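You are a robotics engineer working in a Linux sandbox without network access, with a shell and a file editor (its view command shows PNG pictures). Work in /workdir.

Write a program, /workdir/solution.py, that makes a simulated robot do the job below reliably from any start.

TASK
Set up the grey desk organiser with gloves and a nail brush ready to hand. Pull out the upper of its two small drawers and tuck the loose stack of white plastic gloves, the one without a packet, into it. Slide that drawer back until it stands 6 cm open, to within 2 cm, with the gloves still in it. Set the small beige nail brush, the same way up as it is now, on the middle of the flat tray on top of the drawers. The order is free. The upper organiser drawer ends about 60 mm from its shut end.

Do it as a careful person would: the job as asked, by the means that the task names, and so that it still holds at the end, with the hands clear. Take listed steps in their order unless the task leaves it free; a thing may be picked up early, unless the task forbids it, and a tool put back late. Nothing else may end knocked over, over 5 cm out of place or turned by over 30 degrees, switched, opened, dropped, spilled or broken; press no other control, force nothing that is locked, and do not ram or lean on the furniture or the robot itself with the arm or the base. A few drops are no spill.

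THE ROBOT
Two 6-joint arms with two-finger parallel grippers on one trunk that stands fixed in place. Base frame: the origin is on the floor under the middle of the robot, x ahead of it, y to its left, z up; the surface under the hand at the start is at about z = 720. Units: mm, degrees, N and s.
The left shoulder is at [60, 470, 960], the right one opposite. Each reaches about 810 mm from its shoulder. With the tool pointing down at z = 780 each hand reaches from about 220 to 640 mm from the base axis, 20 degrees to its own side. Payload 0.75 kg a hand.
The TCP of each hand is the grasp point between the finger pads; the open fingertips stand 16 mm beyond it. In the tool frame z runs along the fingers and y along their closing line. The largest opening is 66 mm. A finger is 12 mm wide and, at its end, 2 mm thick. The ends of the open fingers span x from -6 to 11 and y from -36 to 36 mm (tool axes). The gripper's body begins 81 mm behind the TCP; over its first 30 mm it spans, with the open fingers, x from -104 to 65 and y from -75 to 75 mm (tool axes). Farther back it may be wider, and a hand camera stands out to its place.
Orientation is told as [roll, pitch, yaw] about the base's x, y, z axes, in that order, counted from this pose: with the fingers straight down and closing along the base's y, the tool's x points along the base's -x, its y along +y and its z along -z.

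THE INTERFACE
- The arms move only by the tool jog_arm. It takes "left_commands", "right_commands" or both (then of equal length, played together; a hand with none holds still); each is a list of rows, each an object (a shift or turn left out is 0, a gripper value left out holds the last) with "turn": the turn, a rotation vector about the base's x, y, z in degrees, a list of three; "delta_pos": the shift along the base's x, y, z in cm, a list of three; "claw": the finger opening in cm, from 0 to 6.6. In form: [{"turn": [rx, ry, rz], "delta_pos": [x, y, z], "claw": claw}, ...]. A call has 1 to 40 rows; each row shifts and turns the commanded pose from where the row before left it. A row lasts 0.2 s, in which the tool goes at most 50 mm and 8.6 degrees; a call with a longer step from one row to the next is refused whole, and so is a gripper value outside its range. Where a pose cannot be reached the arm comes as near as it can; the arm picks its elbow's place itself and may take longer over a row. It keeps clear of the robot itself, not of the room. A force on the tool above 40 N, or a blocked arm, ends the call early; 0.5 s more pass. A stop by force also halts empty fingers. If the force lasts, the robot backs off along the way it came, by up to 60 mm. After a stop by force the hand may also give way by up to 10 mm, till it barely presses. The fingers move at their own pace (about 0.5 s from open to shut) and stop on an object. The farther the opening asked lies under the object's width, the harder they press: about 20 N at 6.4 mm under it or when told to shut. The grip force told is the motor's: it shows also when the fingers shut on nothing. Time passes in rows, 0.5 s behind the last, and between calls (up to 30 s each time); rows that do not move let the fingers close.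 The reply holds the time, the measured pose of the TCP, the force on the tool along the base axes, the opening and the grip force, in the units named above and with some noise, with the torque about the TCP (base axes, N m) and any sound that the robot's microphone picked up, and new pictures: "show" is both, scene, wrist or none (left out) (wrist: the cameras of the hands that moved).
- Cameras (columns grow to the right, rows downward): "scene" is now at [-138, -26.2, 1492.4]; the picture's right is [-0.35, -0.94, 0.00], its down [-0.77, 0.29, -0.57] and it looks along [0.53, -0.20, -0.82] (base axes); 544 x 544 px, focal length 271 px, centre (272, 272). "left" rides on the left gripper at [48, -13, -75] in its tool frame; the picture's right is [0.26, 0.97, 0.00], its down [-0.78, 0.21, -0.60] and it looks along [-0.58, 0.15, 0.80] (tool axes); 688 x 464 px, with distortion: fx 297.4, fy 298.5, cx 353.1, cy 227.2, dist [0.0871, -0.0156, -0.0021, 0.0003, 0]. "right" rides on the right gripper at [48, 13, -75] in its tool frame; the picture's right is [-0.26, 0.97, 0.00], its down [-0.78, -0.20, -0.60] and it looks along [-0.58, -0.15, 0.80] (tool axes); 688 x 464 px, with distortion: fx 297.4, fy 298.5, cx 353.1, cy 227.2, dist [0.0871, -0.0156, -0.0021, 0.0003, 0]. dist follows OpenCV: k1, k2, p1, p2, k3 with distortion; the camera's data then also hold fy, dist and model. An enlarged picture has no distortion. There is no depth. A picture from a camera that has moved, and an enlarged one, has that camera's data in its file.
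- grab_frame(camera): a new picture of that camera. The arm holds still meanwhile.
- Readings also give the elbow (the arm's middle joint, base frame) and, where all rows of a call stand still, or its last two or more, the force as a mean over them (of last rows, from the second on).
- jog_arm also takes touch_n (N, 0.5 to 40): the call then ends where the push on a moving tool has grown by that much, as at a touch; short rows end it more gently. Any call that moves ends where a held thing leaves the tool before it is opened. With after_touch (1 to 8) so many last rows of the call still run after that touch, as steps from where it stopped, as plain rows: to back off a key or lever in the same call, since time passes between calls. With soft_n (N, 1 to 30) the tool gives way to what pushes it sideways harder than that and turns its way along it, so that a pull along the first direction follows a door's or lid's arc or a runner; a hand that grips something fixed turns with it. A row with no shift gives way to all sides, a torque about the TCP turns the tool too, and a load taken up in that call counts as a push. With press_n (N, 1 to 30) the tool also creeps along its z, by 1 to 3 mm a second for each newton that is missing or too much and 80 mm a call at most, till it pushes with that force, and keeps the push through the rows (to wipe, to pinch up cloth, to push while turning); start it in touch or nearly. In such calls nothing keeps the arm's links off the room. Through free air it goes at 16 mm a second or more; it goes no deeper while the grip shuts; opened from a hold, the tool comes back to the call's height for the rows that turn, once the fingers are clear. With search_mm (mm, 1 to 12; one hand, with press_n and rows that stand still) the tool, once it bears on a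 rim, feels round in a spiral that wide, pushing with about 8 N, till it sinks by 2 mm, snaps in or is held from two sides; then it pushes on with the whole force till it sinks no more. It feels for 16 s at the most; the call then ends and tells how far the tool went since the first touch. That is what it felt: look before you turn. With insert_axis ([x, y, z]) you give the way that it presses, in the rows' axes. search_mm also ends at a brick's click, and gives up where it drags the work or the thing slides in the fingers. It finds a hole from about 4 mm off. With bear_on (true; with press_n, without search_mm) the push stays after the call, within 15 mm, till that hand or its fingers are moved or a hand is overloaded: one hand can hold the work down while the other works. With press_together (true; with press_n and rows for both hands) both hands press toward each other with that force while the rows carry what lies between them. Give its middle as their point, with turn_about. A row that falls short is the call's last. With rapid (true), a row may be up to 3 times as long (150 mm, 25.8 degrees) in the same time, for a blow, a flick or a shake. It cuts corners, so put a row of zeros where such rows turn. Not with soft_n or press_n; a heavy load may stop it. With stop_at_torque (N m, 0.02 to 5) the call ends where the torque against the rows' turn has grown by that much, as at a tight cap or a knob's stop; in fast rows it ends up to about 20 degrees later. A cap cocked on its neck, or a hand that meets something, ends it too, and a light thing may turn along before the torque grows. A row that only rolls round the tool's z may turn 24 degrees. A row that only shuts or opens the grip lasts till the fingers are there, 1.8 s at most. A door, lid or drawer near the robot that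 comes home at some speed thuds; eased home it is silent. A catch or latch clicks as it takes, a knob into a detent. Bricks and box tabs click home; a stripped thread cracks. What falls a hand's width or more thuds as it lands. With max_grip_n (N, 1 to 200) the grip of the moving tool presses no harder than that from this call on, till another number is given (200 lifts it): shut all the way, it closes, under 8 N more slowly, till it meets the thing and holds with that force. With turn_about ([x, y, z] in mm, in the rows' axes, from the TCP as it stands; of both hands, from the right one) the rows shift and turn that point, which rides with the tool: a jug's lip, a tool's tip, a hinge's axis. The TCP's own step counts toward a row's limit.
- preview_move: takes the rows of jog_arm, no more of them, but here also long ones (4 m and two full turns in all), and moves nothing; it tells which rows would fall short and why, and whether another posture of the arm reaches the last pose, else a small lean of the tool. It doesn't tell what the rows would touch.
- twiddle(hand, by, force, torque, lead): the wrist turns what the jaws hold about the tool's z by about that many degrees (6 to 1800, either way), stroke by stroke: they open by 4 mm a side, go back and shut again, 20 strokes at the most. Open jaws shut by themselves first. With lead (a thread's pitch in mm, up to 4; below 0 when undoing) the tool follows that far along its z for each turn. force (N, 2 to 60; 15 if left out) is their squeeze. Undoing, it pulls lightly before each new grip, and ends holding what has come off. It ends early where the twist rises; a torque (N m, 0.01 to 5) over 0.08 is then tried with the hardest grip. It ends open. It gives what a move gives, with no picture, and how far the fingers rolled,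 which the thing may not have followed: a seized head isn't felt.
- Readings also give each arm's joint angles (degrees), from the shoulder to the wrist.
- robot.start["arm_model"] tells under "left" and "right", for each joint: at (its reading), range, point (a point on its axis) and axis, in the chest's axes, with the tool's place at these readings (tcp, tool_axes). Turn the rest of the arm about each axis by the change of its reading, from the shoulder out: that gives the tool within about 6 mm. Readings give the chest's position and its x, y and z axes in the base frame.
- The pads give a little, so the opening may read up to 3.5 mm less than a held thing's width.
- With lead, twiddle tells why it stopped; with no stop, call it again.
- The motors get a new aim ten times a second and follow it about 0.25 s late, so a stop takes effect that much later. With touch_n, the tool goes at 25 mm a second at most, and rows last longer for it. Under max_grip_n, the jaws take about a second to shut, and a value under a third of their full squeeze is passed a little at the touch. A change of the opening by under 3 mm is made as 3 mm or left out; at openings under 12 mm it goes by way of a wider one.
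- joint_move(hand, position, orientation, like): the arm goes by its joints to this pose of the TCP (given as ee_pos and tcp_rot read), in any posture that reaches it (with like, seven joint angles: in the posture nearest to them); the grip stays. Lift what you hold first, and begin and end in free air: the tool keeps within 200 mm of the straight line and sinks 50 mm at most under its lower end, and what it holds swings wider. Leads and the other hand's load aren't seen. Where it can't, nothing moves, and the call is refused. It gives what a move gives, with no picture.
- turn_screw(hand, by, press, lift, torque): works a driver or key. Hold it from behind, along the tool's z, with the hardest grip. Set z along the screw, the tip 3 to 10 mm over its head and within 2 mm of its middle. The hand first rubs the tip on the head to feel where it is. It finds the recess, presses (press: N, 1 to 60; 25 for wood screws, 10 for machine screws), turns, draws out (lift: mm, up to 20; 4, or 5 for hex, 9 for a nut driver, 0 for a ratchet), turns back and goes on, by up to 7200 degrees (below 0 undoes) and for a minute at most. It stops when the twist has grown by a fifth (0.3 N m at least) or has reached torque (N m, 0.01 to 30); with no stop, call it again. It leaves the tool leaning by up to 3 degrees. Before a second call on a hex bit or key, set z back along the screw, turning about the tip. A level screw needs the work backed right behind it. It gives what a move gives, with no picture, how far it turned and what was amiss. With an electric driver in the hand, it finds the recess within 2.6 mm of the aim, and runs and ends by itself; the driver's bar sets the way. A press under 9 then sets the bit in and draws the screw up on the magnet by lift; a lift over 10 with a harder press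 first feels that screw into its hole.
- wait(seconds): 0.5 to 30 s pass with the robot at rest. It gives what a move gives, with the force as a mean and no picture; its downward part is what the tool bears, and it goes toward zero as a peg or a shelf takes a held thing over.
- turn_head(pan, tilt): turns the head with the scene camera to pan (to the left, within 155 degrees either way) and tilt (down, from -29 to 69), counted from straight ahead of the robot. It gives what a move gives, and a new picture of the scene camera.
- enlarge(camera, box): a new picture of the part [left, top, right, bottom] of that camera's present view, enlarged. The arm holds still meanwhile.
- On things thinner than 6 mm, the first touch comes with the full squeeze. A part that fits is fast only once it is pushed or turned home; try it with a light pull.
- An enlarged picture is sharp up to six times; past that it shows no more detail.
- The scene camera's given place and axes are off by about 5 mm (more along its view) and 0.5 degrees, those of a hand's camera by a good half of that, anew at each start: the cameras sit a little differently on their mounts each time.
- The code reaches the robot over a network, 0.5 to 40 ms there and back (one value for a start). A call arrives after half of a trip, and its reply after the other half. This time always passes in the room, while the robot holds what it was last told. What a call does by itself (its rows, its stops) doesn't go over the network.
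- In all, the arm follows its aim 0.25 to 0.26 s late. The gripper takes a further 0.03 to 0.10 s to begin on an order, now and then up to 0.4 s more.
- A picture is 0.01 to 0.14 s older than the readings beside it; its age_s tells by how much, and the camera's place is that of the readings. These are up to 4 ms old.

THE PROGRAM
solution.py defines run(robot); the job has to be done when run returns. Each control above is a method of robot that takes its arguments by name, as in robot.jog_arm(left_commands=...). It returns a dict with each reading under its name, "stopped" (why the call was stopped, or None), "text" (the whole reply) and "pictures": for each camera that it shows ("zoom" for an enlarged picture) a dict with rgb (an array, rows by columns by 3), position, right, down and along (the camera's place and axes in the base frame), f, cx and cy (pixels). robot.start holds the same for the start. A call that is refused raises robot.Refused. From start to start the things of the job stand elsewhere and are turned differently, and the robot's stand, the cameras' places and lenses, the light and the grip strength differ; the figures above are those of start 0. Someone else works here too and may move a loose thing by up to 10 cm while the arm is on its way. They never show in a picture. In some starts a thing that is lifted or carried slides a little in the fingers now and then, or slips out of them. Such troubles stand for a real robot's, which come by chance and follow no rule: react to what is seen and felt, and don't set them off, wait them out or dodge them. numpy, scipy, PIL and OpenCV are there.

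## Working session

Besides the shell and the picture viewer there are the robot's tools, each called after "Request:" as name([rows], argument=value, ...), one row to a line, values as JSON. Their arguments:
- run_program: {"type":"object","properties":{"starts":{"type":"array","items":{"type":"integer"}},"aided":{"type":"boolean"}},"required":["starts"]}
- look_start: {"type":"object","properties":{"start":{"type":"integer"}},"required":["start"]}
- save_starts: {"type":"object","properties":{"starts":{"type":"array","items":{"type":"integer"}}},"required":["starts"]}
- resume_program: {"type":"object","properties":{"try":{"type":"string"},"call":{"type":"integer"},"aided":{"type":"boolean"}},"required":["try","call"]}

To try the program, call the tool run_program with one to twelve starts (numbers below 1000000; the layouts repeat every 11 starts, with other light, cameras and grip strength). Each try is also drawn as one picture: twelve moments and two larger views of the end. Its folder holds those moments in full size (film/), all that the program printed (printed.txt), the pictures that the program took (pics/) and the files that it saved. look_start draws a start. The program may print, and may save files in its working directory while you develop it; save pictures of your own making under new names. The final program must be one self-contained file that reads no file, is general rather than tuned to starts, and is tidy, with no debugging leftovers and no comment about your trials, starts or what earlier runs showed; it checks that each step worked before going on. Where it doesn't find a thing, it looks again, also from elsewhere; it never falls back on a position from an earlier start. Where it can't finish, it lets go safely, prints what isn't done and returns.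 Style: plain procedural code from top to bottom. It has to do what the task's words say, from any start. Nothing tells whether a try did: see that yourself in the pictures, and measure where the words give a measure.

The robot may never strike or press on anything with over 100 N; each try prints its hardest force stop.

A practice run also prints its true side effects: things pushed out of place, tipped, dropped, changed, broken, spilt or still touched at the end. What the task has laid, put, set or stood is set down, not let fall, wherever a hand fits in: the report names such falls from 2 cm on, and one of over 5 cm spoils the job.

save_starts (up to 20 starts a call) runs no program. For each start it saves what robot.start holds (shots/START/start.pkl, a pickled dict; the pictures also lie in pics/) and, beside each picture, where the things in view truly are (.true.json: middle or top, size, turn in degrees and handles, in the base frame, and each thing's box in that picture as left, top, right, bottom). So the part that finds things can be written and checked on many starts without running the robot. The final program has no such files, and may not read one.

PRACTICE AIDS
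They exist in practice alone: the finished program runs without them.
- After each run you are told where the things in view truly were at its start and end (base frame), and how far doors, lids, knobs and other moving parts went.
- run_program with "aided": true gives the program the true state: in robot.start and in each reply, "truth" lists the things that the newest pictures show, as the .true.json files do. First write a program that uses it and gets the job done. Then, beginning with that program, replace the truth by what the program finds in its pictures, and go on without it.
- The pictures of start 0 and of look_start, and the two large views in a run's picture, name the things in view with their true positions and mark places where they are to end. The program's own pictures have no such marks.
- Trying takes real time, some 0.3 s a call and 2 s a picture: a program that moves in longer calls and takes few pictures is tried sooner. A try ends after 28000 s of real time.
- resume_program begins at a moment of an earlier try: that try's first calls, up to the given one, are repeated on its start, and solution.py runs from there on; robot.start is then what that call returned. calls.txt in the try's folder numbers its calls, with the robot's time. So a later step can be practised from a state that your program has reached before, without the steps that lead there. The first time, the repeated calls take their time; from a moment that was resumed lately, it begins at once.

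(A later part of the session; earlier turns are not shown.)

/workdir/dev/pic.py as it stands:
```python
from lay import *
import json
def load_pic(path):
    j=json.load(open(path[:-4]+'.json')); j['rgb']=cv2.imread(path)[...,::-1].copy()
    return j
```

```bash
cd /workdir; cat src/e_look.py; cat dev/t10.py; cat dev/build.py dev/stub.py dev/core.py
```

```text
# ---------------------------------------------------------------- looking round

PANS = (0, -40, 40)
SIGHTINGS = 5
ORGANISER_MIDDLE = (40, -70, 50)


def overview(robot, pan):
    view = make_view(robot.turn_head(pan=pan, tilt=50)["pictures"]["scene"])
    view.update(hidden=plate_mask(view), pan=pan)
    return view


def zoom(robot, scene, point, half):
    """An enlarged part of the scene camera's view, half mm to each side of a point."""
    size = np.array(scene["grey"].shape[::-1])
    half = min(half * scene["K"][0, 0] / ((point - scene["C"]) @ scene["R"][:, 2]), size.min() / 2 - 2)
    middle = np.clip(pixels_of(scene, point), half + 1, size - half - 1)
    view = make_view(robot.enlarge(camera="scene", box=[int(c) for c in (*(middle - half), *(middle + half))])["pictures"]["zoom"])
    view["hidden"] = plate_mask(view)
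    return view


def without_brush(view):
    """The view with the brush marked as hiding what lies behind it."""
    wood = np.any([view["hidden"] & False] + wood_patches(view), axis=0)
    return dict(view, hidden=view["hidden"] | (cv2.dilate(wood.astype(np.uint8), np.ones((7, 7), np.uint8)) > 0))


def organiser_near(robot, world, scene, guess):
    """Take the organiser's place and opening into the world, if it stands near the guess."""
    close = zoom(robot, scene, at(guess, *ORGANISER_MIDDLE), 270)
    clear = without_brush(close)
    box, score = settle_organiser(clear, guess, world["opening"])
    if score < .35:
        return False
    opening = drawer_opening(clear, *camera_in(box, close))
    if abs(opening - world["opening"]) > 15:
        box, score = settle_organiser(clear, box, opening)
        opening = drawer_opening(clear, *camera_in(box, close))
    if score < .5:
        return False
    world.update(box=box, opening=opening, scene=scene, close=close)
    return True


def find_organiser(robot, world):
    for pan in sorted(PANS, key=lambda pan: pan != world["scene"]["pan"]):
        scene = overview(robot, pan)
        if world["box"] and organiser_near(robot, world, scene, world["box"]):
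            return
        if any(organiser_near(robot, world, scene, guess) for guess in organiser_guesses(scene, world["opening"])):
            return
    raise Setback("the organiser is not in sight")


def in_box(box, point):
    return box["axes"].T @ (point - box["origin"])


def brush_in(view, world):
    """The brush, on the organiser's tray or on the table."""
    brush = see_brush(view, TABLE + TRAY_MIDDLE[2])
    if brush and (np.abs(in_box(world["box"], brush["place"]) - TRAY_MIDDLE)[:2] < [92, 55]).all():
        return brush
    return see_brush(view, TABLE)


def brush_from_head(robot, world, scene):
    for wood in wood_patches(scene)[:3]:
        spot = on_level(scene, np.argwhere(wood).mean(0)[::-1], TABLE + 30)
        brush = brush_in(zoom(robot, scene, spot, 130), world) if np.linalg.norm(spot[:2]) < 1000 else None
        if brush:
            return brush


def gloves_in(view, world, margin=15):
    return see_gloves(view, plate_mask(view) | organiser_mask(view, world["box"], world["opening"], margin))


def gloves_from_head(robot, world, scene):
    gloves = gloves_in(scene, world)
    return gloves and gloves_in(zoom(robot, scene, gloves["place"], 190), world)


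def search(robot, arms, world, from_head, from_hand):
    """Look for a thing that the head didn't see: to the sides, then with the hands along the mounting plate."""
    try:
        for pan in PANS:
            found = from_head(robot, world, overview(robot, pan)) if pan != world["scene"]["pan"] else None
            if found:
                return found
    finally:
        world["scene"] = overview(robot, world["scene"]["pan"])
    for hand, y in (("right", -430), ("right", -150), ("left", 150), ("left", 430)):
        arm = arms[hand]
        learn_arm(arms, arm, world)
        postures = view_postures(arm, world, np.array([PLATE_EDGE + 40, y, TABLE]), 180, (280, 340))
        if postures:
            travel(arm, world, min(postures, key=lambda choice: choice[0] + abs(wrap(bearing(gaze_of(arm, choice[1])) - 180)) / 20)[1])
            found = from_hand(hand_view(arm), world)
            if found and abs(found["place"][1] - y) < 200 and abs(found["place"][1]) < PLATE_HALF:
                return found


def gaze_of(arm, q):
    return true_pose(arm, q)[1] @ arm["lens_axes"][:, 2]


def bare_spots(world, radius, but=None):
    """Places on the table with nothing on it within the radius, but for the thing with this outline."""
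    scene = world["scene"]
    taken = (scene["grey"] > 1.75 * table_grey(scene, ~scene["hidden"]) + 10).astype(np.uint8)
    if but is not None:
        own = np.zeros_like(taken)
        fill_hull(own, pixels_of(scene, np.c_[but, np.full(len(but), TABLE)]))
        taken[cv2.dilate(own, np.ones((9, 9), np.uint8)) > 0] = 0
    angles = np.radians(np.arange(0, 360, 10))
    disc = np.vstack([r * np.c_[np.cos(angles), np.sin(angles), 0 * angles] for r in np.linspace(0, radius, 10)])
    spots = [np.array([x, y, TABLE]) for x in range(300, 480, 30) for y in range(-500, 501, 40)]
    return [spot for spot in spots if not look_up(taken, pixels_of(scene, spot + disc)).any()]


def changes_since(earlier, world, grid):
    """Where, over a grid (u, v) at the height of the drawer's rim, the organiser looks brighter and darker than at an earlier survey."""
    view, then, box = world["close"], earlier["close"], earlier["box"]
    R, C = camera_in(world["box"], view)
    at_rim = np.c_[grid.reshape(-1, 2), np.full(grid.size // 2, DRAWER_RIM)]
    D = unit(at_rim - C)
    distance = cast(organiser_model(world["opening"]), C, D)[0]
    points = C + D * np.where(np.isinf(distance), -C[2] / D[:, 2], distance)[:, None]
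    points[(points[:, 0] < -.1) & (points[:, 2] > 55), 0] += world["opening"] - earlier["opening"]
    now = look_up(cv2.GaussianBlur(view["grey"], (0, 0), 1), project(view["K"], R, C, at_rim))
    before, pixels = cv2.GaussianBlur(then["grey"], (0, 0), 1), pixels_of(then, box["origin"] + points @ box["axes"].T)
    brightest, darkest = (look_up(spread(before, np.ones((5, 5), np.uint8)), pixels) for spread in (cv2.dilate, cv2.erode))
    return np.reshape([(now > 1.1 * brightest + 6) & (darkest > 0), now < .9 * darkest - 3], (2, *grid.shape[:2]))


def gloves_at_drawer(world):
    """Compare the organiser with its pictures from when the drawer was empty.

    Returns whether the drawer holds something, and the place (u, v) of a part that hangs out of it, or None."""
    opening, widest = world["opening"], max(world["empty"], key=lambda earlier: earlier["opening"])
    grid = np.stack(np.meshgrid(np.arange(-opening - 90, 110, 2.), np.arange(-130, 130, 2.)), -1)
    beyond = np.maximum(np.maximum(grid[..., 0], -opening - grid[..., 0]), np.abs(grid[..., 1]) - DRAWER_HALF)
    brighter, darker = changes_since(widest, world, grid)
    share = (brighter | darker)[beyond < -3].mean() if opening > 20 else 1.
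    alike = min(world["empty"], key=lambda earlier: abs(earlier["opening"] - opening))
    out = brighter & changes_since(alike, world, grid)[0] & (beyond > 3)
    count, labels, stats, _ = cv2.connectedComponentsWithStats(cv2.morphologyEx(out.astype(np.uint8), cv2.MORPH_OPEN, np.ones((3, 3), np.uint8)))
    near = [k for k in range(1, count) if stats[k, 4] > 25 and beyond[labels == k].min() < 45]
    stray = grid[labels == max(near, key=lambda k: stats[k, 4])].mean(0) if near else None
    debug("at drawer", share, stats[1:, 4], stray)
    return share > .12, stray


def park(arm, world):
    if np.abs(arm["q"] - PARK).max() > 4:
        travel(arm, world, PARK)


def prepared(arms, world, choose):
    """The plan (cost, arm, ...) that choose() makes once its arm is calibrated."""
    while True:
        choice = choose()
        known = bool(choice[1]["sightings"])
        learn_arm(arms, choice[1], world)
        if known:
            return choice


def learn_arm(arms, arm, world):
    """Make this arm ready to work: the other one parked, and its readings calibrated on views of the organiser."""
    for other in arms.values():
        if other is not arm:
            park(other, world)
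    if arm["sightings"]:
        return
    box, tried = world["box"], []
    postures = view_postures(arm, world, at(box, 40, -50, 70), bearing(box["axes"][:, 0]), (280, 360, 440, 520))
    grip(arm, OPEN)
    try:
        while postures and len(tried) < 10:
            postures.sort(key=lambda choice: choice[0] + np.abs(choice[1] - arm["q"]).max() / 100
                          - 4 * min([1] + [np.linalg.norm(np.clip(choice[1] - q, -45, 45)) / 75 for q in tried]))
            tried.append(postures.pop(0)[1])
            travel(arm, world, tried[-1])
            view = hand_view(arm)
            fit = fit_organiser(without_brush(view), box, world["opening"], *((5., 18.) if len(arm["sightings"]) > 1 else (8., 25.)))
            debug_fit(view, fit, world, box)
            if fit["score"] > .55:
                arm["sightings"].append((view, fit, box))
                misfits = calibrate(arm)
                debug("calibrated", arm["hand"], misfits, arm["offsets"], arm["shift"], arm["lens"] - nominal_lens_place(arm["hand"]))
                if len(misfits) >= SIGHTINGS:
                    if misfits.max() < 4:
                        return
                    del arm["sightings"][misfits.argmax()]
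        raise Setback("the %s hand's views of the organiser don't agree" % arm["hand"])
    except Exception:
        forget_calibration(arm)
        raise


def organiser_from_hand(arm, world):
    """The organiser as it lies from this hand, right here."""
    view = without_brush(hand_view(arm))
    fit = fit_organiser(view, world["box"], world["opening"], 2.5, 8.)
    debug_fit(view, fit, world, world["box"])
    if fit["score"] < .45:
        raise Setback("the organiser is not where it was")
    axes = view["R"] @ fit["R"].T
    return dict(origin=view["C"] - axes @ fit["C"], axes=axes)


def hidden_by_arms(view, arms):
    mask = np.zeros(view["grey"].shape, np.uint8)
    for arm in arms.values():
        balls = arm_balls(arm["hand"], arm["q"] + arm["offsets"], arm["width"])[:, :4] + [*arm["shift"], 18]
        upper_arm = [(*(balls[0, :3] + t * (SHOULDER[arm["hand"]] - balls[0, :3])), 60) for t in (.25, .5, .75)]
        load = [(*(true_pose(arm)[0] - 40 * UP), 80)] if arm["load"] else []
        for *centre, radius in (*balls, *upper_arm, *load):
            depth = (centre - view["C"]) @ view["R"][:, 2]
            if depth > 100:
                cv2.circle(mask, pixels_of(view, centre).astype(int).tolist(), int(radius * view["K"][0, 0] / depth), 1, -1)
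    return mask > 0


def check_organiser(arms, arm, world):
    """Make sure, past the arm, that the organiser's edges are still where the last survey saw them."""
    box, then = world["box"], world["close"]
    now = without_brush(zoom(arm["robot"], world["scene"], at(box, *ORGANISER_MIDDLE), 270))
    now["hidden"] |= hidden_by_arms(now, arms)
    edges = visible_edges(now, *camera_in(box, now), organiser_model(world["opening"]), 8)
    placement = np.array([[*box["origin"][:2], bearing(box["axes"][:, 0])]])
    for axis in (0, 1):
        these = [part[np.abs(edges[1][:, axis]) > .9] for part in edges]
        if len(these[0]) > 15:
            share = placement_scores(now, these, placement, 2.)[0] / max(placement_scores(then, these, placement, 2.)[0], .1)
            debug("organiser share", len(these[0]), share)
            if share < .6:
                raise Setback("the organiser has been moved")
"""the glove detector on every picture of some runs, before the gloves are first touched"""
from pic import *
import sys,glob,core,re
L={k:layout(k) for k in range(11)}; C=[]
core.debug_sheet=lambda *a: C.append(a)
hit=0; E=[]; N=[]; F=[]
for d in sys.argv[1:]:
    k=int(re.search(r'start(\d+)',d).group(1))%11; world,_,G,_=L[k]; g0=np.array(G['centre'],float)
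    for f in sorted(glob.glob(d+'/pics/*.png'))[3:36]:
        v=make_view(load_pic(f)); hand='left' if 'left' in f else 'right' if 'right' in f else None
        if hand: v['hidden']=finger_mask(v,dict(width=66.,lens=nominal_lens_place(hand),lens_axes=nominal_lens_axes(hand)))
        else: v['hidden']=plate_mask(v)
        C.clear(); g=gloves_in(v,dict(world,opening=60.),40 if hand else 25)
        for c in C:
            if c[2] and c[4]>.6 and 80<c[0][0]<720 and abs(c[0][1])<640: (E if np.linalg.norm(c[0]-g0)<140 else N).append((f[8:],c))
        if g and np.linalg.norm(g['place']-g0)>140: F.append(f[8:])
        hit+=bool(g)
pickle.dump((E,N),open('/tmp/EN.pkl','wb'))
print(hit,'false',len(F),F[:40])
for name,S in (('true',E),('other',N)):
    A=np.array([(c[1],c[3],c[4],c[5],c[6]) for _,c in S]); print(name,len(S),'area edged fill ratio blue')
    for q in (0,2,10,50,90,98,100): print('  ',q,np.round(np.percentile(A,q,axis=0),2).tolist())
import glob,re
head='''"""Put the nail brush on the organiser's tray and the loose gloves into its upper drawer, and leave that drawer 6 cm open.

The head camera finds the things. Each arm is calibrated on views of the organiser before it works, and
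every step is followed by a new look that decides the next one. Units: mm, degrees, N.
"""
'''
text=''.join(open(f).read() for f in sorted(glob.glob('/workdir/src/[a-y]_*.py')))
text=''.join(l for l in text.splitlines(True) if not re.match(r'\s*debug\w*\(',l))
text=re.sub(r'\n{4,}','\n\n\n',text)
assert 'debug' not in text
open('/workdir/solution.py','w').write(head+text)
print(len(text.splitlines()),'lines')
import sys; sys.path.insert(0,'/workdir/dev')
import core, contextlib, traceback
def run(robot):
    with open('out.txt','w',buffering=1) as f, contextlib.redirect_stdout(f):
        try: core.run(robot)
        except Exception: traceback.print_exc(file=f)
import glob
for _f in sorted(glob.glob('/workdir/src/[a-y]_*.py')): exec(compile(open(_f).read(),_f,'exec'))
import pickle,contextlib,time
np.set_printoptions(suppress=True,linewidth=200,precision=1)
def truth(r): return {t['name']:t for t in r['truth']}
def box_truth(r):
    T=truth(r); u=T['upper organiser drawer']; A=rot_z(bearing(-np.array(u['axis'])))
    return dict(origin=np.r_[(np.array(T['top tray of the organiser']['top'])-A@[92,0,0])[:2],720.],axes=A)
def draw_fit(view,fit,opening,name,g=.6):
    im=(255*(view['rgb'][...,::-1]/255.)**g).astype(np.uint8).copy(); im[view['hidden'],0]=110
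    if 'R' in fit:
        P,_,c=visible_edges(view,fit['R'],fit['C'],organiser_model(opening),4)
        for p,k in zip(project(view['K'],fit['R'],fit['C'],P),c): cv2.circle(im,tuple(int(v) for v in np.round(p*8)),5,(0,255,0) if k else (255,128,0),-1,cv2.LINE_AA,3)
    cv2.imwrite(name,im)
def st(arm,tag='',r=None):
    p,R=true_pose(arm); print(tag,arm['hand'][0],'tip',p+R@FINGERTIP,'z',np.round(R[:,2]*100),'q',arm['q'].round(0),'F',arm['force'],'w',arm['width'],(r['stopped'] or '',r.get('sound',''),r['time']) if r else '')
def save_state(arms,box,name): pickle.dump(({h:{k:v for k,v in a.items() if k!='robot'} for h,a in arms.items()},box),open(name,'wb'))
def load_state(robot,name):
    arms,box=pickle.load(open(name,'rb'))
    for a in arms.values(): a['robot']=robot
    return arms,box
def zoom_at(robot,cam,P,half,name=None):
    px=pixels_of(cam,P); b=[int(px[0]-half),int(px[1]-half),int(px[0]+half),int(px[1]+half)]
    r=robot.enlarge(camera='scene',box=b)
    if name: cv2.imwrite(name,r['pictures']['zoom']['rgb'][...,::-1])
    return r
def post(arm,p,R,sign=1):
    return [q for q in inverse(arm['hand'],np.array(p,float)-arm['shift'],R) if q[4]*sign>0][0]-arm['offsets']
def sight(arm,box,op,deg,mm,name):
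    v=hand_view(arm)
    if arm['width']>60:
        C,ql=lens_place_by_fingers(v,arm['hand'],arm['width']); print('lens',C-nominal_lens_place(arm['hand']),round(ql,2))
        if ql>.5: arm['lens_places'].append(C)
    place_camera(v,arm); fit=fit_organiser(v,box,op,deg,mm); draw_fit(v,fit,op,name)
    print('fit',round(fit['score'],2),box['axes']@fit['C']+box['origin']-v['C'],to_vector(box['axes']@fit['R']@v['R'].T))
    return v,fit
def tr(r):
    T=truth(r); print('   truth',{k[:14]:(t.get('centre'),t.get('now',t.get('yaw'))) for k,t in T.items() if k in('upper organiser drawer','desk organiser','nail brush','loose stack of plastic gloves')})
def shot(robot,cam,P,half,name):
    r=zoom_at(robot,cam,P,half,name)
    if "truth" in r: tr(r); tg(r)
def wshot(arm,name):
    r=arm['robot'].grab_frame(camera=arm['hand']); cv2.imwrite(name,r['pictures'][arm['hand']]['rgb'][...,::-1])
    if "truth" in r: tr(r); tg(r)
def tg(r):
    T=truth(r).get('loose stack of plastic gloves')
    if T: print('   gloves',{k:v for k,v in T.items() if k not in('name','box','corners')})

CNT=[0]
def fmt(x):
    if isinstance(x,dict): return '{'+' '.join(k+':'+fmt(v) for k,v in x.items() if k!='outline')+'}'
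    if isinstance(x,(tuple,list)): return '('+' '.join(fmt(v) for v in x)+')'
    if isinstance(x,np.ndarray): return np.array2string(x.ravel(),precision=2 if x.size==0 or np.abs(x).max()<=1.01 else 1,separator=',').replace(' ','')
    if isinstance(x,(float,np.floating)): return '%.2f'%x
    return str(x)
def debug(*a): print(*[fmt(x) for x in a])
def debug_fit(view,fit,world,box):
    CNT[0]+=1; draw_fit(view,fit,world['opening'],'fit%02d.png'%CNT[0])
    debug('fit',CNT[0],fit['score'],*((box['axes']@fit['C']+box['origin']-view['C'],to_vector(box['axes']@fit['R']@view['R'].T)) if 'R' in fit else ()))
def short_truth(r):
    if 'truth' not in r: return ''
    T=truth(r); o=[]
    for k,keys in (('desk organiser',('centre','yaw')),('upper organiser drawer',('now',)),('nail brush',('centre','yaw','tilt')),('loose stack of plastic gloves',('centre','top_z','own_corners'))):
        if k in T: o.append(k[:5]+fmt([np.array(T[k][j],float).round().astype(int) if isinstance(T[k].get(j),list) else T[k].get(j) for j in keys]))
    return ' '.join(o)
def debug_truth(arm,tag):
    p,R=true_pose(arm); debug(tag,'tip',p+R@FINGERTIP,'w',arm['width'],'F',arm['force'],'q',arm['q'].round())
    if 'truth' in arm['robot'].start: print('    T',short_truth(arm['robot'].grab_frame(camera=arm['hand'])))
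def debug_world(robot,world):
    b=world['box']; g=world['gloves']
    debug('WORLD',b['origin'],bearing(b['axes'][:,0]),'op',world['opening'],'brush',world['brush'] and (in_box(b,world['brush']['place']),world['brush']['yaw'],world['brush']['overlap']),'gloves',g and (g['place'],g['area'],g['fold']),world['tucked'])
    r=robot.wait(seconds=.5); print('    t',r['time'],short_truth(r))

def debug_picture(im):
    CNT[0]+=1; cv2.imwrite('dbg%02d.png'%CNT[0],np.clip(im,0,255).astype(np.uint8))

def debug_sheet(*a): pass
```

```bash
cd /workdir; cat src/a_arm.py src/i_run.py
```

```text
import cv2
import numpy as np
from scipy.ndimage import map_coordinates
from scipy.optimize import least_squares
from scipy.spatial.transform import Rotation

HANDS = ("left", "right")
SIDE = {"left": -1, "right": 1}
SHOULDER = {"left": np.array([60., 470., 960.]), "right": np.array([60., -470., 960.])}
UPPER_ARM, FOREARM, WRIST_TO_TCP = np.array([60., 0., 300.]), 300., 199.7
TOOL_DOWN = np.diag([-1., 1., -1.])
WRIST_TO_TOOL = np.array([[0., 0., 1.], [0., 1., 0.], [-1., 0., 0.]])
FINGERTIP = np.array([4.6, 0., 14.])      # in the tool frame
OPEN = 66.
TABLE = 720.
PLATE_EDGE, PLATE_HALF, PLATE_TOP = 165., 540., 810.      # the plate that the arms are mounted on
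UP = np.array([0., 0., 1.])

# A joint rests off its aim by its give under gravity, plus or minus its friction (degrees).
GIVE = np.array([0., -.2, -.12, -.57, -.28, 0.])
FRICTION = np.array([.15, .5, .38, .17, .24, .08])
LOAD_FRICTION = np.array([0., .095, 0., 0., 0., 0.])


class Setback(Exception):
    """A step did not work; it may be tried again after a new look."""


# ---------------------------------------------------------------- geometry

def unit(v):
    return v / np.linalg.norm(v, axis=-1, keepdims=True)


def wrap(angle, period=360.):
    return (angle + period / 2) % period - period / 2


def rot_x(angle):
    c, s = np.cos(np.radians(angle)), np.sin(np.radians(angle))
    return np.array([[1, 0, 0], [0, c, -s], [0, s, c]])


def rot_y(angle):
    c, s = np.cos(np.radians(angle)), np.sin(np.radians(angle))
    return np.array([[c, 0, s], [0, 1, 0], [-s, 0, c]])


def rot_z(angle):
    c, s = np.cos(np.radians(angle)), np.sin(np.radians(angle))
    return np.array([[c, -s, 0], [s, c, 0], [0, 0, 1]])


def from_vector(turn):
    return Rotation.from_rotvec(turn, degrees=True).as_matrix()


def to_vector(matrix):
    return Rotation.from_matrix(matrix).as_rotvec(degrees=True)


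def bearing(v):
    return np.degrees(np.arctan2(v[1], v[0]))


def tool_axes(heading, lean, roll=0.):
    """Fingers pointing down, then swung up by lean toward heading, and rolled about themselves."""
    return rot_z(heading) @ rot_y(-lean) @ TOOL_DOWN @ rot_z(roll)


# ---------------------------------------------------------------- kinematics

def arm_links(hand, q):
    """Elbow, wrist, tool axes and joint axes at the joint angles q."""
    side = SIDE[hand]
    waist = rot_z(side * q[0])
    elbow = SHOULDER[hand] + waist @ rot_y(q[1]) @ UPPER_ARM
    fore = waist @ rot_y(q[1] + q[2] - 90)
    rolled = fore @ rot_x(side * q[3])
    R = rolled @ rot_y(q[4]) @ WRIST_TO_TOOL @ rot_z(side * q[5])
    axes = np.array([side * UP, waist[:, 1], waist[:, 1], side * fore[:, 0], rolled[:, 1], side * R[:, 2]])
    return elbow, elbow + FOREARM * fore[:, 0], R, axes


def forward(hand, q):
    _, wrist, R, _ = arm_links(hand, q)
    return wrist + WRIST_TO_TCP * R[:, 2], R


def inverse(hand, p, R):
    """Both wrist postures that reach a pose; none where it is out of reach."""
    side = SIDE[hand]
    wrist = p - WRIST_TO_TCP * R[:, 2] - SHOULDER[hand]
    upper = np.linalg.norm(UPPER_ARM)
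    c = (wrist @ wrist - upper ** 2 - FOREARM ** 2) / (2 * upper * FOREARM)
    if abs(c) >= 1:
        return []
    bend, crank = np.arccos(c), np.arctan2(UPPER_ARM[0], UPPER_ARM[2])
    lift = np.arctan2(np.hypot(*wrist[:2]), wrist[2]) - np.arctan2(FOREARM * np.sin(bend), upper + FOREARM * c)
    waist, shoulder, elbow = bearing(wrist), np.degrees(lift - crank), np.degrees(bend + crank)
    M = (rot_z(waist) @ rot_y(shoulder + elbow - 90)).T @ R
    postures = []
    for flip in (1, -1):
        pitch = flip * np.degrees(np.arccos(np.clip(M[0, 2], -1, 1)))
        roll = np.degrees(np.arctan2(flip * M[1, 2], -flip * M[2, 2]))
        spin = bearing(((rot_x(roll) @ rot_y(pitch) @ WRIST_TO_TOOL).T @ M)[:, 0])
        postures.append(np.array([side * waist, shoulder, elbow, side * roll, pitch, side * spin]))
    return postures


def nearest_posture(hand, p, R, near):
    postures = [near + wrap(q - near) for q in inverse(hand, p, R)]
    return min(postures, key=lambda q: np.abs(q - near).sum()) if postures else None


def gravity_torques(hand, q):
    elbow, wrist, R, axes = arm_links(hand, q)
    shoulder = SHOULDER[hand]
    pivots = np.array([shoulder, shoulder, elbow, wrist, wrist, wrist])
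    torques = np.zeros(6)
    for centre, mass, joints in (((shoulder + elbow) / 2, .8, 2), ((elbow + wrist) / 2, .7, 3), (wrist + 100 * R[:, 2], .8, 6)):
        torques[:joints] += mass * (np.cross(centre - pivots, -UP) * axes).sum(1)[:joints] / 100
    return torques


def sag_and_friction(arm, q):
    torques = gravity_torques(arm["hand"], q)
    return GIVE * torques, FRICTION + LOAD_FRICTION * np.abs(torques)


# ---------------------------------------------------------------- moving the arms

def read_pose(reply, hand):
    R = Rotation.from_euler("xyz", reply[hand + "_tcp_rot"], degrees=True).as_matrix() @ TOOL_DOWN
    return np.array(reply[hand + "_ee_pos"], float), R


def take_readings(arm, reply):
    hand = arm["hand"]
    rough = np.delete(np.array(reply[hand + "_joint angles"], float), 2)
    exact = nearest_posture(hand, *read_pose(reply, hand), rough)
    arm["q"] = exact if exact is not None and np.abs(exact - rough).max() < 1 else rough
    arm["width"] = reply[hand + "_gripper_width"]
    arm["force"] = np.array(reply[hand + "_wrist_force"], float)


def forget_calibration(arm):
    arm.update(sightings=[], offsets=np.zeros(6), shift=np.zeros(3), lens=nominal_lens_place(arm["hand"]), lens_axes=nominal_lens_axes(arm["hand"]))


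def new_arm(robot, hand):
    arm = dict(robot=robot, hand=hand, aim=read_pose(robot.start, hand), load=0., way_out=None, way_back=None, goal=None, failed=[])
    forget_calibration(arm)
    take_readings(arm, robot.start)
    return arm


def true_pose(arm, q=None):
    """Where the tool really is at the read joint angles, by the calibration."""
    p, R = forward(arm["hand"], (arm["q"] if q is None else q) + arm["offsets"])
    return p + arm["shift"], R


def joints_for(arm, p, R, near):
    """The joint readings at which the tool really is at this pose."""
    q = nearest_posture(arm["hand"], p - arm["shift"], R, near + arm["offsets"])
    return None if q is None else q - arm["offsets"]


def straight_way(arm, start, p, R, step, turn_step=6.):
    """Joint angles along the straight line from the joint angles start to a pose; None where it leaves the reach."""
    p0, R0 = true_pose(arm, start)
    turn = to_vector(R @ R0.T)
    count = int(max(1, np.ceil(np.linalg.norm(p - p0) / step), np.ceil(np.linalg.norm(turn) / turn_step)))
    way = [start]
    for t in np.arange(1, count + 1) / count:
        way.append(joints_for(arm, p0 + t * (p - p0), from_vector(t * turn) @ R0, way[-1]))
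        if way[-1] is None:
            return None
    return way[1:]


def check_stop(arm, reply):
    if reply["stopped"]:
        arm["aim"] = read_pose(reply, arm["hand"])
        raise Setback("the %s arm was stopped: %s" % (arm["hand"], reply["stopped"]))


def send(arm, rows, **options):
    reply = arm["robot"].jog_arm(**{arm["hand"] + "_commands": rows}, **options)
    take_readings(arm, reply)
    check_stop(arm, reply)
    return reply


def rows_to(arm, q):
    """Rows that take the commanded pose to the joint angles q."""
    p, R = forward(arm["hand"], q)
    shift, turn = p - arm["aim"][0], to_vector(R @ arm["aim"][1].T)
    count = int(max(1, np.ceil(np.linalg.norm(shift) / 48), np.ceil(np.linalg.norm(turn) / 8.4)))
    arm["aim"] = (p, R)
    return [{"delta_pos": (shift / count / 10).tolist(), "turn": (turn / count).tolist()} for _ in range(count)]


def follow(arm, way, **options):
    """Lead the joints along a way, aiming ahead of each by its sag and friction."""
    q = arm["q"]
    sag, friction = sag_and_friction(arm, q)
    aim = nearest_posture(arm["hand"], *arm["aim"], q)
    lead = np.zeros(6) if aim is None else np.clip((aim - q - sag) / friction, -2.5, 2.5)
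    moving = np.abs(way[-1] - q) > 1.5
    if moving.any():
        lead = np.where(moving, np.clip(lead, -1, 1), lead)
    rows = []
    for goal in way:
        pull = np.clip((goal - q) / .08, -2, 2)
        lead = np.where(pull > 0, np.maximum(lead, np.minimum(lead + pull, 1)), np.minimum(lead, np.maximum(lead + pull, -1)))
        sag, friction = sag_and_friction(arm, goal)
        rows += rows_to(arm, goal + sag + lead * friction)
        q = goal
    for first in range(0, len(rows), 40):
        send(arm, rows[first:first + 40], **options)


def glide(arm, p, R=None, step=25., **options):
    """Move the tool in a straight line, step mm a row."""
    R = true_pose(arm)[1] if R is None else R
    way = straight_way(arm, arm["q"], np.asarray(p, float), R, step)
    if way is None:
        raise Setback("a pose is out of the %s arm's reach" % arm["hand"])
    follow(arm, way, **options)


def reach(arm, p, R, step=25., within=1.5, tries=4):
    """Glide through free air and correct until the fingertips are there. Returns how far off they are."""
    for _ in range(tries):
        glide(arm, p, R, step)
        now, axes = true_pose(arm)
        miss = np.linalg.norm(now + axes @ FINGERTIP - p - R @ FINGERTIP)
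        if miss < within:
            break
    return miss


def nudge(arm, height):
    arm["aim"] = arm["aim"][0] + height * UP, arm["aim"][1]
    send(arm, [{"delta_pos": [0, 0, height / 10]}])


def press_down(arm, p, R, force):
    """Lower the tool, which should touch at about the pose p, R, till it presses with this force. Returns the reading for no press."""
    glide(arm, p + 22 * UP, R, 10)
    glide(arm, p + 13 * UP, R, 3)
    free = arm["force"][2]
    glide(arm, p + 3 * UP, R, 3)
    lowest = arm["aim"][0][2] - 30
    while arm["force"][2] - free < force:
        debug("press", (true_pose(arm)[0] - p)[2], arm["force"][2] - free)
        if arm["aim"][0][2] < lowest:
            raise Setback("the %s hand found nothing to bear on" % arm["hand"])
        nudge(arm, -np.clip((force + free - arm["force"][2]) / 3, 1.2, 2.5))
    debug("pressed", (true_pose(arm)[0] - p)[2], arm["force"][2] - free)
    return free


def swing(arm, q):
    """Go by the joints, through free air, to the joint angles q."""
    sag, friction = sag_and_friction(arm, q)
    aim = q + sag + friction * np.clip(q - arm["q"], -1, 1)
    p, R = forward(arm["hand"], aim)
    angles = Rotation.from_matrix(R @ TOOL_DOWN).as_euler("xyz", degrees=True)
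    reply = arm["robot"].joint_move(hand=arm["hand"], position=p.tolist(), orientation=angles.tolist(), like=np.insert(aim, 2, 0).tolist())
    take_readings(arm, reply)
    arm["aim"] = (p, R)
    check_stop(arm, reply)


def grip(arm, opening, **options):
    send(arm, [{"claw": opening / 10}, {}], **options)


# ---------------------------------------------------------------- the job

def survey(robot, arms, world):
    """Take the hands out of the way and see how things stand."""
    for arm in arms.values():
        leave(arm, world)
        park(arm, world)
    find_organiser(robot, world)
    world["brush"] = brush_from_head(robot, world, world["scene"])
    world["gloves"] = gloves_from_head(robot, world, world["scene"])
    if world["lifted"]:
        filled, world["stray"] = gloves_at_drawer(world)
        world["tucked"] = filled and not (world["gloves"] and world["gloves"]["area"] > 9000)
    else:
        world["empty"].append({key: world[key] for key in ("close", "box", "opening")})
    world["fresh"] = True
    debug_world(robot, world)


def brush_is_set(world):
    return bool(world["brush"]) and np.linalg.norm(in_box(world["box"], world["brush"]["place"]) - TRAY_MIDDLE) < 10


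def gloves_are_in(world):
    return world["tucked"] and (world["stray"] is None or world["pokes"] >= 5)


def drawer_is_set(world):
    return abs(world["opening"] - GOAL_OPENING) < 8


def set_drawer(robot, arms, world):
    move_drawer(arms, world, GOAL_OPENING)


def work(robot, arms, world, is_done, step, tries):
    """Look, and take the next step, till this part of the job is seen to be done."""
    for left in range(tries, -1, -1):
        try:
            if not world["fresh"]:
                survey(robot, arms, world)
            if is_done(world) or not left:
                return
            world["fresh"] = False
            step(robot, arms, world)
        except (Setback, robot.Refused) as setback:
            print("Setback:", setback)
            for arm in arms.values():
                if arm["goal"] is not None and arm["goal"] is not PARK:
                    arm["failed"].append(arm["goal"])


def run(robot):
    arms = {hand: new_arm(robot, hand) for hand in HANDS}
    world = dict(fresh=False, scene=dict(pan=0), box=None, opening=0., missed_lips=0, brush=None,
                 gloves=None, empty=[], lifted=False, tucked=False, stray=None, pokes=0)
    parts = ((brush_is_set, move_brush, 7, "the brush is not on the middle of the tray"),
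             (gloves_are_in, move_gloves, 14, "the gloves are not in the upper drawer"),
             (drawer_is_set, set_drawer, 5, "the upper drawer does not stand 6 cm open"))
    for _ in range(2):
        for is_done, step, tries, _ in parts:
            work(robot, arms, world, is_done, step, tries)
    undone = [fault for is_done, _, _, fault in parts if not (world["fresh"] and is_done(world))]
    if world["tucked"] and world["stray"] is not None:
        undone.append("a part of the gloves hangs out of the drawer")
    print("Not done: " + "; ".join(undone) + "." if undone else "Done.")
```

```bash
cd /workdir; cat src/f_brush.py src/h_gloves.py
```

```text
# ---------------------------------------------------------------- moving the brush

PAD = np.array([4., 0., 0.])      # the middle of the finger pads, in the tool frame
AJAR = 56.


def work_room(world):
    return obstacles(dict(world, brush=None))


def raised(pose, height):
    return pose[0] + height * UP, pose[1], False


def brush_grasps():
    """Ways to hold the brush across its width: a cost, the place held and the tool's axes, in the brush's frame."""
    for lean in (0, 12, 24, 36, 48):
        for heading in (0, 180):
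            for roll in (0, 180) if lean else (0,):
                for short in (0, 22):
                    yield (lean / 45) ** 2 + short / 22, rot_z(heading) @ [-short, 0, 25], tool_axes(heading, lean, roll)


def hand_on_brush(brush, grasp, skew=0.):
    """The tool's pose for a grasp. Fingers that come skewed turn the brush square to them as they shut."""
    R = rot_z(brush["yaw"] + skew) @ grasp[2]
    return brush["place"] + rot_z(brush["yaw"]) @ grasp[1] - R @ PAD, R, True


def plan_pick(arm, room, brush, grasp):
    """The cost, the joint angles for a first look, and the skew."""
    best = np.inf, None, 0
    for skew in (0, -15, 15):
        if best[0] > abs(skew) / 10:
            hold = hand_on_brush(brush, grasp, skew)
            cost, q = plan(arm, room, [looking_at(arm, brush["place"] + 30 * UP, hold[1], 190), raised(hold, 50), hold, raised(hold, 75)], AJAR)
            level_gaze = max(0, (hold[1] @ arm["lens_axes"][:, 2])[2] + .5)
            best = min(best, (cost + abs(skew) / 10 + 20 * level_gaze ** 2, q, skew), key=lambda choice: choice[0])
    return best


def plan_put(arm, room, target, grasp):
    hold = hand_on_brush(target, grasp)
    return plan(arm, room, [raised(hold, 60), hold], AJAR)


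def carries(arms, room, brush, targets):
    """Every way for one arm to carry the brush to one of the targets: (cost, arm, grasp, target)."""
    for arm in arms.values():
        for grasp in brush_grasps():
            cost, start, _ = plan_pick(arm, room, brush, grasp)
            for target in targets if np.isfinite(cost) else ():
                more, end = plan_put(arm, room, target, grasp)
                if np.isfinite(more):
                    yield grasp[0] + cost + target["cost"] + more + twist(start, end), arm, grasp, target


def plan_brush(arms, world):
    """The next carry: to the tray, or else to a spot on the table from which the tray can be reached."""
    room, box = work_room(world), world["box"]
    tray = [dict(place=at(box, *TRAY_MIDDLE), yaw=bearing(box["axes"][:, 0]) + flip + turn, cost=(turn / 25) ** 2)
            for turn in (0, -12, 12, -24, 24, -36, 36) for flip in (0, 180)]
    direct = min(carries(arms, room, world["brush"], tray), key=lambda choice: choice[0], default=(np.inf,))
    if direct[0] < 8.5:
        return direct
    puts = [(grasp[0] + min(target["cost"] + plan_put(arm, room, target, grasp)[0] for target in tray), arm, grasp)
            for arm in arms.values() for grasp in brush_grasps()]
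    puts, relays = [put for put in puts if put[0] < 7], []
    for spot in sorted(bare_spots(world, 95), key=lambda spot: np.linalg.norm(spot - [340, 0, TABLE]))[:16]:
        for yaw in range(0, 180, 30):
            relay = dict(place=spot, yaw=yaw)
            cost = min([np.inf] + [cost + plan_pick(arm, room, relay, grasp)[0] for cost, arm, grasp in puts])
            relays += [dict(relay, yaw=yaw + flip, cost=cost + 4) for flip in (0, 180) if np.isfinite(cost)]
    return cheapest([direct, *carries(arms, room, world["brush"], relays)], "carry the brush to the tray")


def brush_from_hand(arm, expected):
    """A closer look at the brush, which should be about where it was."""
    brush = see_brush(hand_view(arm), expected["place"][2])
    debug("brush from hand", brush, expected)
    if not brush or np.linalg.norm(brush["place"] - expected["place"]) > 25 or abs(wrap(brush["yaw"] - expected["yaw"], 180)) > 15:
        raise Setback("the brush is not where it was")
    return dict(brush, yaw=expected["yaw"] + wrap(brush["yaw"] - expected["yaw"], 180))


def held_pose(grasp, slide):
    """The brush's place and axes in the tool frame, once it has slid (along x, along z, tipped, along y) from a grasp."""
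    axes = rot_y(slide[2]) @ grasp[2].T
    return PAD + [slide[0], slide[3], slide[1]] - axes @ grasp[1], axes


def seen_slide(arm, grasp):
    """How far the held brush seems to have slid between the fingers; None where the picture doesn't tell."""
    view = hand_view(arm)
    if not 28 < arm["width"] < 42:
        raise Setback("the brush is not in the hand")
    view.update(R=arm["lens_axes"], C=arm["lens"])
    woods, starts = wood_patches(view), [np.array([0., 0., tip, 0.]) for tip in (0, -25, 25)]
    if woods:
        slide, overlap = fit_brush(view, np.any(woods, axis=0), lambda x: held_pose(grasp, x), starts, np.array([6., 4., 6., 1.]))
        debug("in hand", slide, overlap)
        return slide if overlap > .7 else None


def hand_over_target(target, held, R):
    """The tool's place, with the axes R, at which the held brush just stands on the target."""
    place, axes = R @ held[0], R @ held[1]
    corners = np.array([(x, y, 0) for x in (-40, 40) for y in (-13, 13)]) @ axes.T
    return target["place"] - place - corners[:, 2].min() * UP


def set_brush_down(arms, arm, world, grasp, target, at_first):
    carry(arm, world, cheapest([plan_put(arm, work_room(world), target, grasp)], "set the brush down")[1])
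    check_organiser(arms, arm, world)
    R, now = hand_on_brush(target, grasp)[1], seen_slide(arm, grasp)
    p = hand_over_target(target, held_pose(grasp, np.zeros(4) if now is None or at_first is None else now - at_first), R)
    reach(arm, p + 32 * UP, R, 12, within=2.5)
    arm["way_out"] = (AJAR, p + 60 * UP, R)
    press_down(arm, p, R, 5.)
    debug_truth(arm, "down")
    leave(arm, world)


def move_brush(robot, arms, world):
    world["brush"] = world["brush"] or search(robot, arms, world, brush_from_head, brush_in)
    if not world["brush"]:
        raise Setback("the brush is not in sight")
    cost, arm, grasp, target = prepared(arms, world, lambda: plan_brush(arms, world))
    debug("brush plan", cost, arm["hand"], grasp[1], grasp[2][:, 2], target)
    grip(arm, OPEN)
    _, q, skew = cheapest([plan_pick(arm, work_room(world), world["brush"], grasp)], "pick up the brush")
    travel(arm, world, q)
    brush = brush_from_hand(arm, world["brush"])
    reach(arm, *raised(hand_on_brush(brush, grasp, skew), 50)[:2], within=3)
    brush = brush_from_hand(arm, brush)
    p, R, _ = hand_on_brush(brush, grasp, skew)
    grip(arm, AJAR)
    arm["way_out"] = (AJAR, p + 60 * UP, R)
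    reach(arm, p, R, 8, within=2, tries=2)
    grip(arm, 0)
    debug_truth(arm, "gripped")
    at_first = seen_slide(arm, grasp)
    world["brush"] = None
    lift(arm, p, R, 75, AJAR, 50.)
    set_brush_down(arms, arm, world, grasp, target, at_first)


# ---------------------------------------------------------------- moving the gloves
# The stack lies folded in half. Pinched from above along its length, both halves rise into a ridge along the tool's x.

TOWARD_FOLD, PRESS = 14., 9.


def pinch_pose(point, R):
    return point - R @ FINGERTIP, R, True


def pinch_point(gloves):
    return gloves["place"] if gloves["fold"] is None else gloves["place"] + TOWARD_FOLD * rot_z(gloves["fold"])[:, 0]


def hang(gloves):
    """How far the pinched gloves may hang down."""
    return np.clip(np.linalg.norm(gloves["outline"] - pinch_point(gloves)[:2], axis=1).max() - 5, 95, 150)


def plan_pinch(arm, room, point, R, then):
    pinch = pinch_pose(point - 4 * UP, R)
    return plan(arm, room, [looking_at(arm, point, R, 240), raised(pinch, 44), pinch] + then, OPEN)


def tuck_poses(world, R, depth):
    return [tip_at(world["box"], -world["opening"] / 2, 0, w, R) for w in (DRAWER_RIM + depth - 3, DRAWER_FLOOR + 15)]


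def plan_tuck(arm, world, lean, roll, depth, start=None):
    """The best axes, in the organiser's frame, for lowering the ridge into the drawer lengthwise."""
    room, choices = obstacles(dict(world, opening=0.)), []
    for flip in (0, 180):
        for turn in (0, -10, 10, -20, 20):
            for tip in (0, -10, 10, -20, 20):
                R = rot_z(flip + turn) @ rot_x(tip) @ tool_axes(0, lean, roll)
                cost, q = plan(arm, room, tuck_poses(world, R, depth), 30)
                cost += 0 if start is None or q is None else twist(start, q)
                choices.append((cost + (turn / 15) ** 2 + (tip / 15) ** 2, q, R))
    return min(choices, key=lambda choice: choice[0])


def holds(arms, world):
    """The ways in which an arm can hold the gloves for the drawer: (cost, arm, lean, roll)."""
    found = [(plan_tuck(arm, world, lean, roll, hang(world["gloves"]))[0] + (lean / 22) ** 2 + unfamiliar(arm), arm, lean, roll)
             for arm in arms.values() for lean in (0, 12, 24, 36) for roll in ((0, 180) if lean else (0,))]
    return [hold for hold in found if np.isfinite(hold[0])]


def ridge_bearings(gloves):
    """The bearings, with their cost, along which the ridge may be raised."""
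    best = gloves["yaw"] + 90 * gloves["unfolded"] if gloves["fold"] is None else gloves["fold"] + 90
    return [((turn / 12) ** 2, best + side + turn) for side in (0, 180) for turn in (0, -12, 12, -24, 24)]


def pinches(world, gloves, ways):
    """Every way to pinch the gloves for the drawer: (cost, arm, joint angles, axes, lean, roll)."""
    room, point = obstacles(world), pinch_point(gloves)
    for cost, arm, lean, roll in ways:
        for extra, heading in ridge_bearings(gloves):
            R = tool_axes(heading, lean, roll)
            more, q = plan_pinch(arm, room, point, R, [raised(pinch_pose(point, R), 120)])
            yield cost + extra + more, arm, q, R, lean, roll


def best_pinch(arms, world):
    return min(pinches(world, world["gloves"], holds(arms, world)), key=lambda choice: choice[0], default=(np.inf,))


def gloves_from_hand(arm, world):
    """A closer look at the gloves, which should be about where they were."""
    gloves = gloves_in(hand_view(arm), world, 8)
    debug("gloves from hand", gloves and (gloves["place"], gloves["area"], gloves["fold"]), world["gloves"]["place"])
    if not gloves or np.linalg.norm(gloves["place"] - world["gloves"]["place"]) > 35:
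        raise Setback("the gloves are not where they were")
    return dict(gloves, fold=world["gloves"]["fold"])


def check_gloves(arm, gloves):
    """Make sure, from just above them, that the gloves still fill their outline."""
    view = hand_view(arm)
    drawn = np.zeros(view["grey"].shape, np.uint8)
    fill_in_front(drawn, view, np.c_[gloves["outline"], np.full(len(gloves["outline"]), TABLE + 3)])
    white = view["grey"][(drawn > 0) & ~view["hidden"] & ~plate_mask(view)] > gloves["threshold"]
    debug("gloves fill", white.size, white.mean(), gloves["filled"])
    if white.size and white.mean() < .8 * gloves["filled"]:
        raise Setback("the gloves have been moved")


def pinch_gloves(arm, gloves, point, R):
    p = pinch_pose(point, R)[0]
    reach(arm, p + 45 * UP, R, within=2.5)
    check_gloves(arm, gloves)
    arm["way_out"] = (OPEN, p + 50 * UP, R)
    free = press_down(arm, p, R, PRESS)
    for opening in (50, 34, 18, 0):      # the folds that rise under the fingertips push the hand up
        if arm["force"][2] - free > PRESS + 4:
            nudge(arm, min((arm["force"][2] - free - PRESS) / 4, 3))
        grip(arm, opening)
        debug("closing", arm["width"], arm["force"][2] - free, (true_pose(arm)[0] - p)[2])
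    debug_truth(arm, "pinched")
    if arm["width"] < 2:
        raise Setback("the fingers missed the gloves")
    return p


def plan_drag(arms, world):
    """A pinch and a shift that bring the gloves to a bare spot from which they can be taken."""
    gloves, room, wide = world["gloves"], obstacles(world), dict(world, opening=WIDE_OPEN)
    front = gloves["outline"][gloves["outline"][:, 0].argmax()]
    middle = np.r_[min(gloves["place"][0], front[0] - 75), gloves["place"][1:]]
    ways, spots = sorted(holds(arms, wide), key=lambda way: way[0])[:5], []
    for spot in sorted(bare_spots(world, 80, gloves["outline"]), key=lambda spot: np.linalg.norm(spot - middle)):
        if len(spots) < 4 and any(pinch[0] < 5 for pinch in pinches(wide, dict(gloves, place=spot + 3 * UP), ways)):
            spots.append(spot)
    choices = []
    for share in (0, .3, .5, .65):
        point = pinch_point(gloves) + share * np.r_[front - pinch_point(gloves)[:2], 0]
        for arm in arms.values():
            for lean in (0, 15, 30, 45):
                for heading in range(0, 360, 15):
                    for roll in (0, 180) if lean else (0,):
                        R = tool_axes(heading, lean, roll)
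                        askew = 0 if gloves["fold"] is None else wrap(heading - gloves["fold"] - 90, 180)
                        if np.isfinite(plan_pinch(arm, room, point, R, [])[0]):
                            for spot in spots:
                                shift = (spot - middle) * [1, 1, 0]
                                cost, q = plan_pinch(arm, room, point, R, [pinch_pose(point + shift + h * UP, R) for h in (-4, 60)])
                                cost += (lean / 30) ** 2 + (share / .4) ** 2 + (askew / 40) ** 2 + np.linalg.norm(shift) / 100
                                choices.append((cost, arm, q, R, point, shift))
        if min([np.inf] + [choice[0] for choice in choices]) < 4:
            break
    return cheapest(choices, "get at the gloves")


def drag_gloves(arms, world):
    """Draw gloves that lie under the mounting plate, or too far off, along the table and spread them again."""
    cost, arm, q, R, point, shift = prepared(arms, world, lambda: plan_drag(arms, world))
    debug("drag plan", cost, arm["hand"], point, R[:, 2], R[:, 1], shift)
    grip(arm, OPEN)
    travel(arm, world, q)
    p = pinch_gloves(arm, gloves_from_hand(arm, world), point, R)
    arm["way_out"] = (OPEN, p + shift + 60 * UP, R)
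    glide(arm, p + 12 * UP, R, 5)
    glide(arm, p + shift + 12 * UP, R, 12)
    glide(arm, p + shift + UP, R, 4)
    debug_truth(arm, "dragged")
    leave(arm, world)


def tuck_gloves(arms, world):
    cost, arm, q, R, lean, roll = prepared(arms, world, lambda: cheapest([best_pinch(arms, world)], "pinch the gloves"))
    debug("tuck plan", cost, arm["hand"], lean, roll, R[:, 2], R[:, 1])
    depth = hang(world["gloves"])
    grip(arm, OPEN)
    travel(arm, world, q)
    gloves = gloves_from_hand(arm, world)
    p = pinch_gloves(arm, gloves, pinch_point(gloves), R)
    world["lifted"] = True
    lift(arm, p + 12 * UP, R, 108, OPEN, depth)
    fold_side = 0 if gloves["fold"] is None else rot_z(gloves["fold"])[:, 0] @ R[:, 1]
    cost, q, R = cheapest([plan_tuck(arm, world, lean, roll, depth, arm["q"])], "reach into the drawer")
    over, inside = tuck_poses(world, R, depth)
    aside = -8 * fold_side * R[1, 1] * world["box"]["axes"][:, 1]      # makes room for the fold, which stands out stiffly
    carry(arm, world, q)
    reach(arm, over[0] + aside, over[1], within=3)
    debug_truth(arm, "over")
    if arm["width"] < 1:
        raise Setback("the gloves slipped out")
    check_organiser(arms, arm, world)
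    arm["way_out"] = (24, over[0] + 2 * aside, over[1])
    glide(arm, inside[0] + aside, inside[1], 8)
    glide(arm, inside[0] + 2 * aside, inside[1], 4)
    debug_truth(arm, "inside")
    leave(arm, world)


def poke_poses(box, opening, stray, R):
    """Down into the drawer beside the part that hangs out, and away from it."""
    low, high = np.array([24 - opening, -25]), np.array([-24, 25])
    start = np.clip(stray, low, high)
    end = np.clip(start + 50 * unit(start - stray + 1e-6), low, high)
    return [tip_at(box, *spot, w, R) for spot, w in ((start, 170), (start, 74), (end, 74), (end, 90), (end, 170))]


def move_gloves(robot, arms, world):
    """The next step with the gloves: within reach, then the drawer wide open, then in, then their loose ends in."""
    if not world["tucked"]:
        gloves = world["gloves"] = world["gloves"] or search(robot, arms, world, gloves_from_head, gloves_in)
        if not gloves:
            raise Setback("the gloves are not in sight")
        half_hidden = gloves["area"] < 13000 and gloves["outline"][:, 0].min() < PLATE_EDGE + 70
        if half_hidden or best_pinch(arms, dict(world, opening=max(world["opening"], WIDE_OPEN)))[0] > 12:
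            return drag_gloves(arms, world)
    if world["opening"] < WIDE_OPEN - 9:
        move_drawer(arms, world, WIDE_OPEN)
    elif not world["tucked"]:
        tuck_gloves(arms, world)
    else:
        world["pokes"] += 1
        stroke(arms, world, lambda R: poke_poses(world["box"], world["opening"], world["stray"], R))
```

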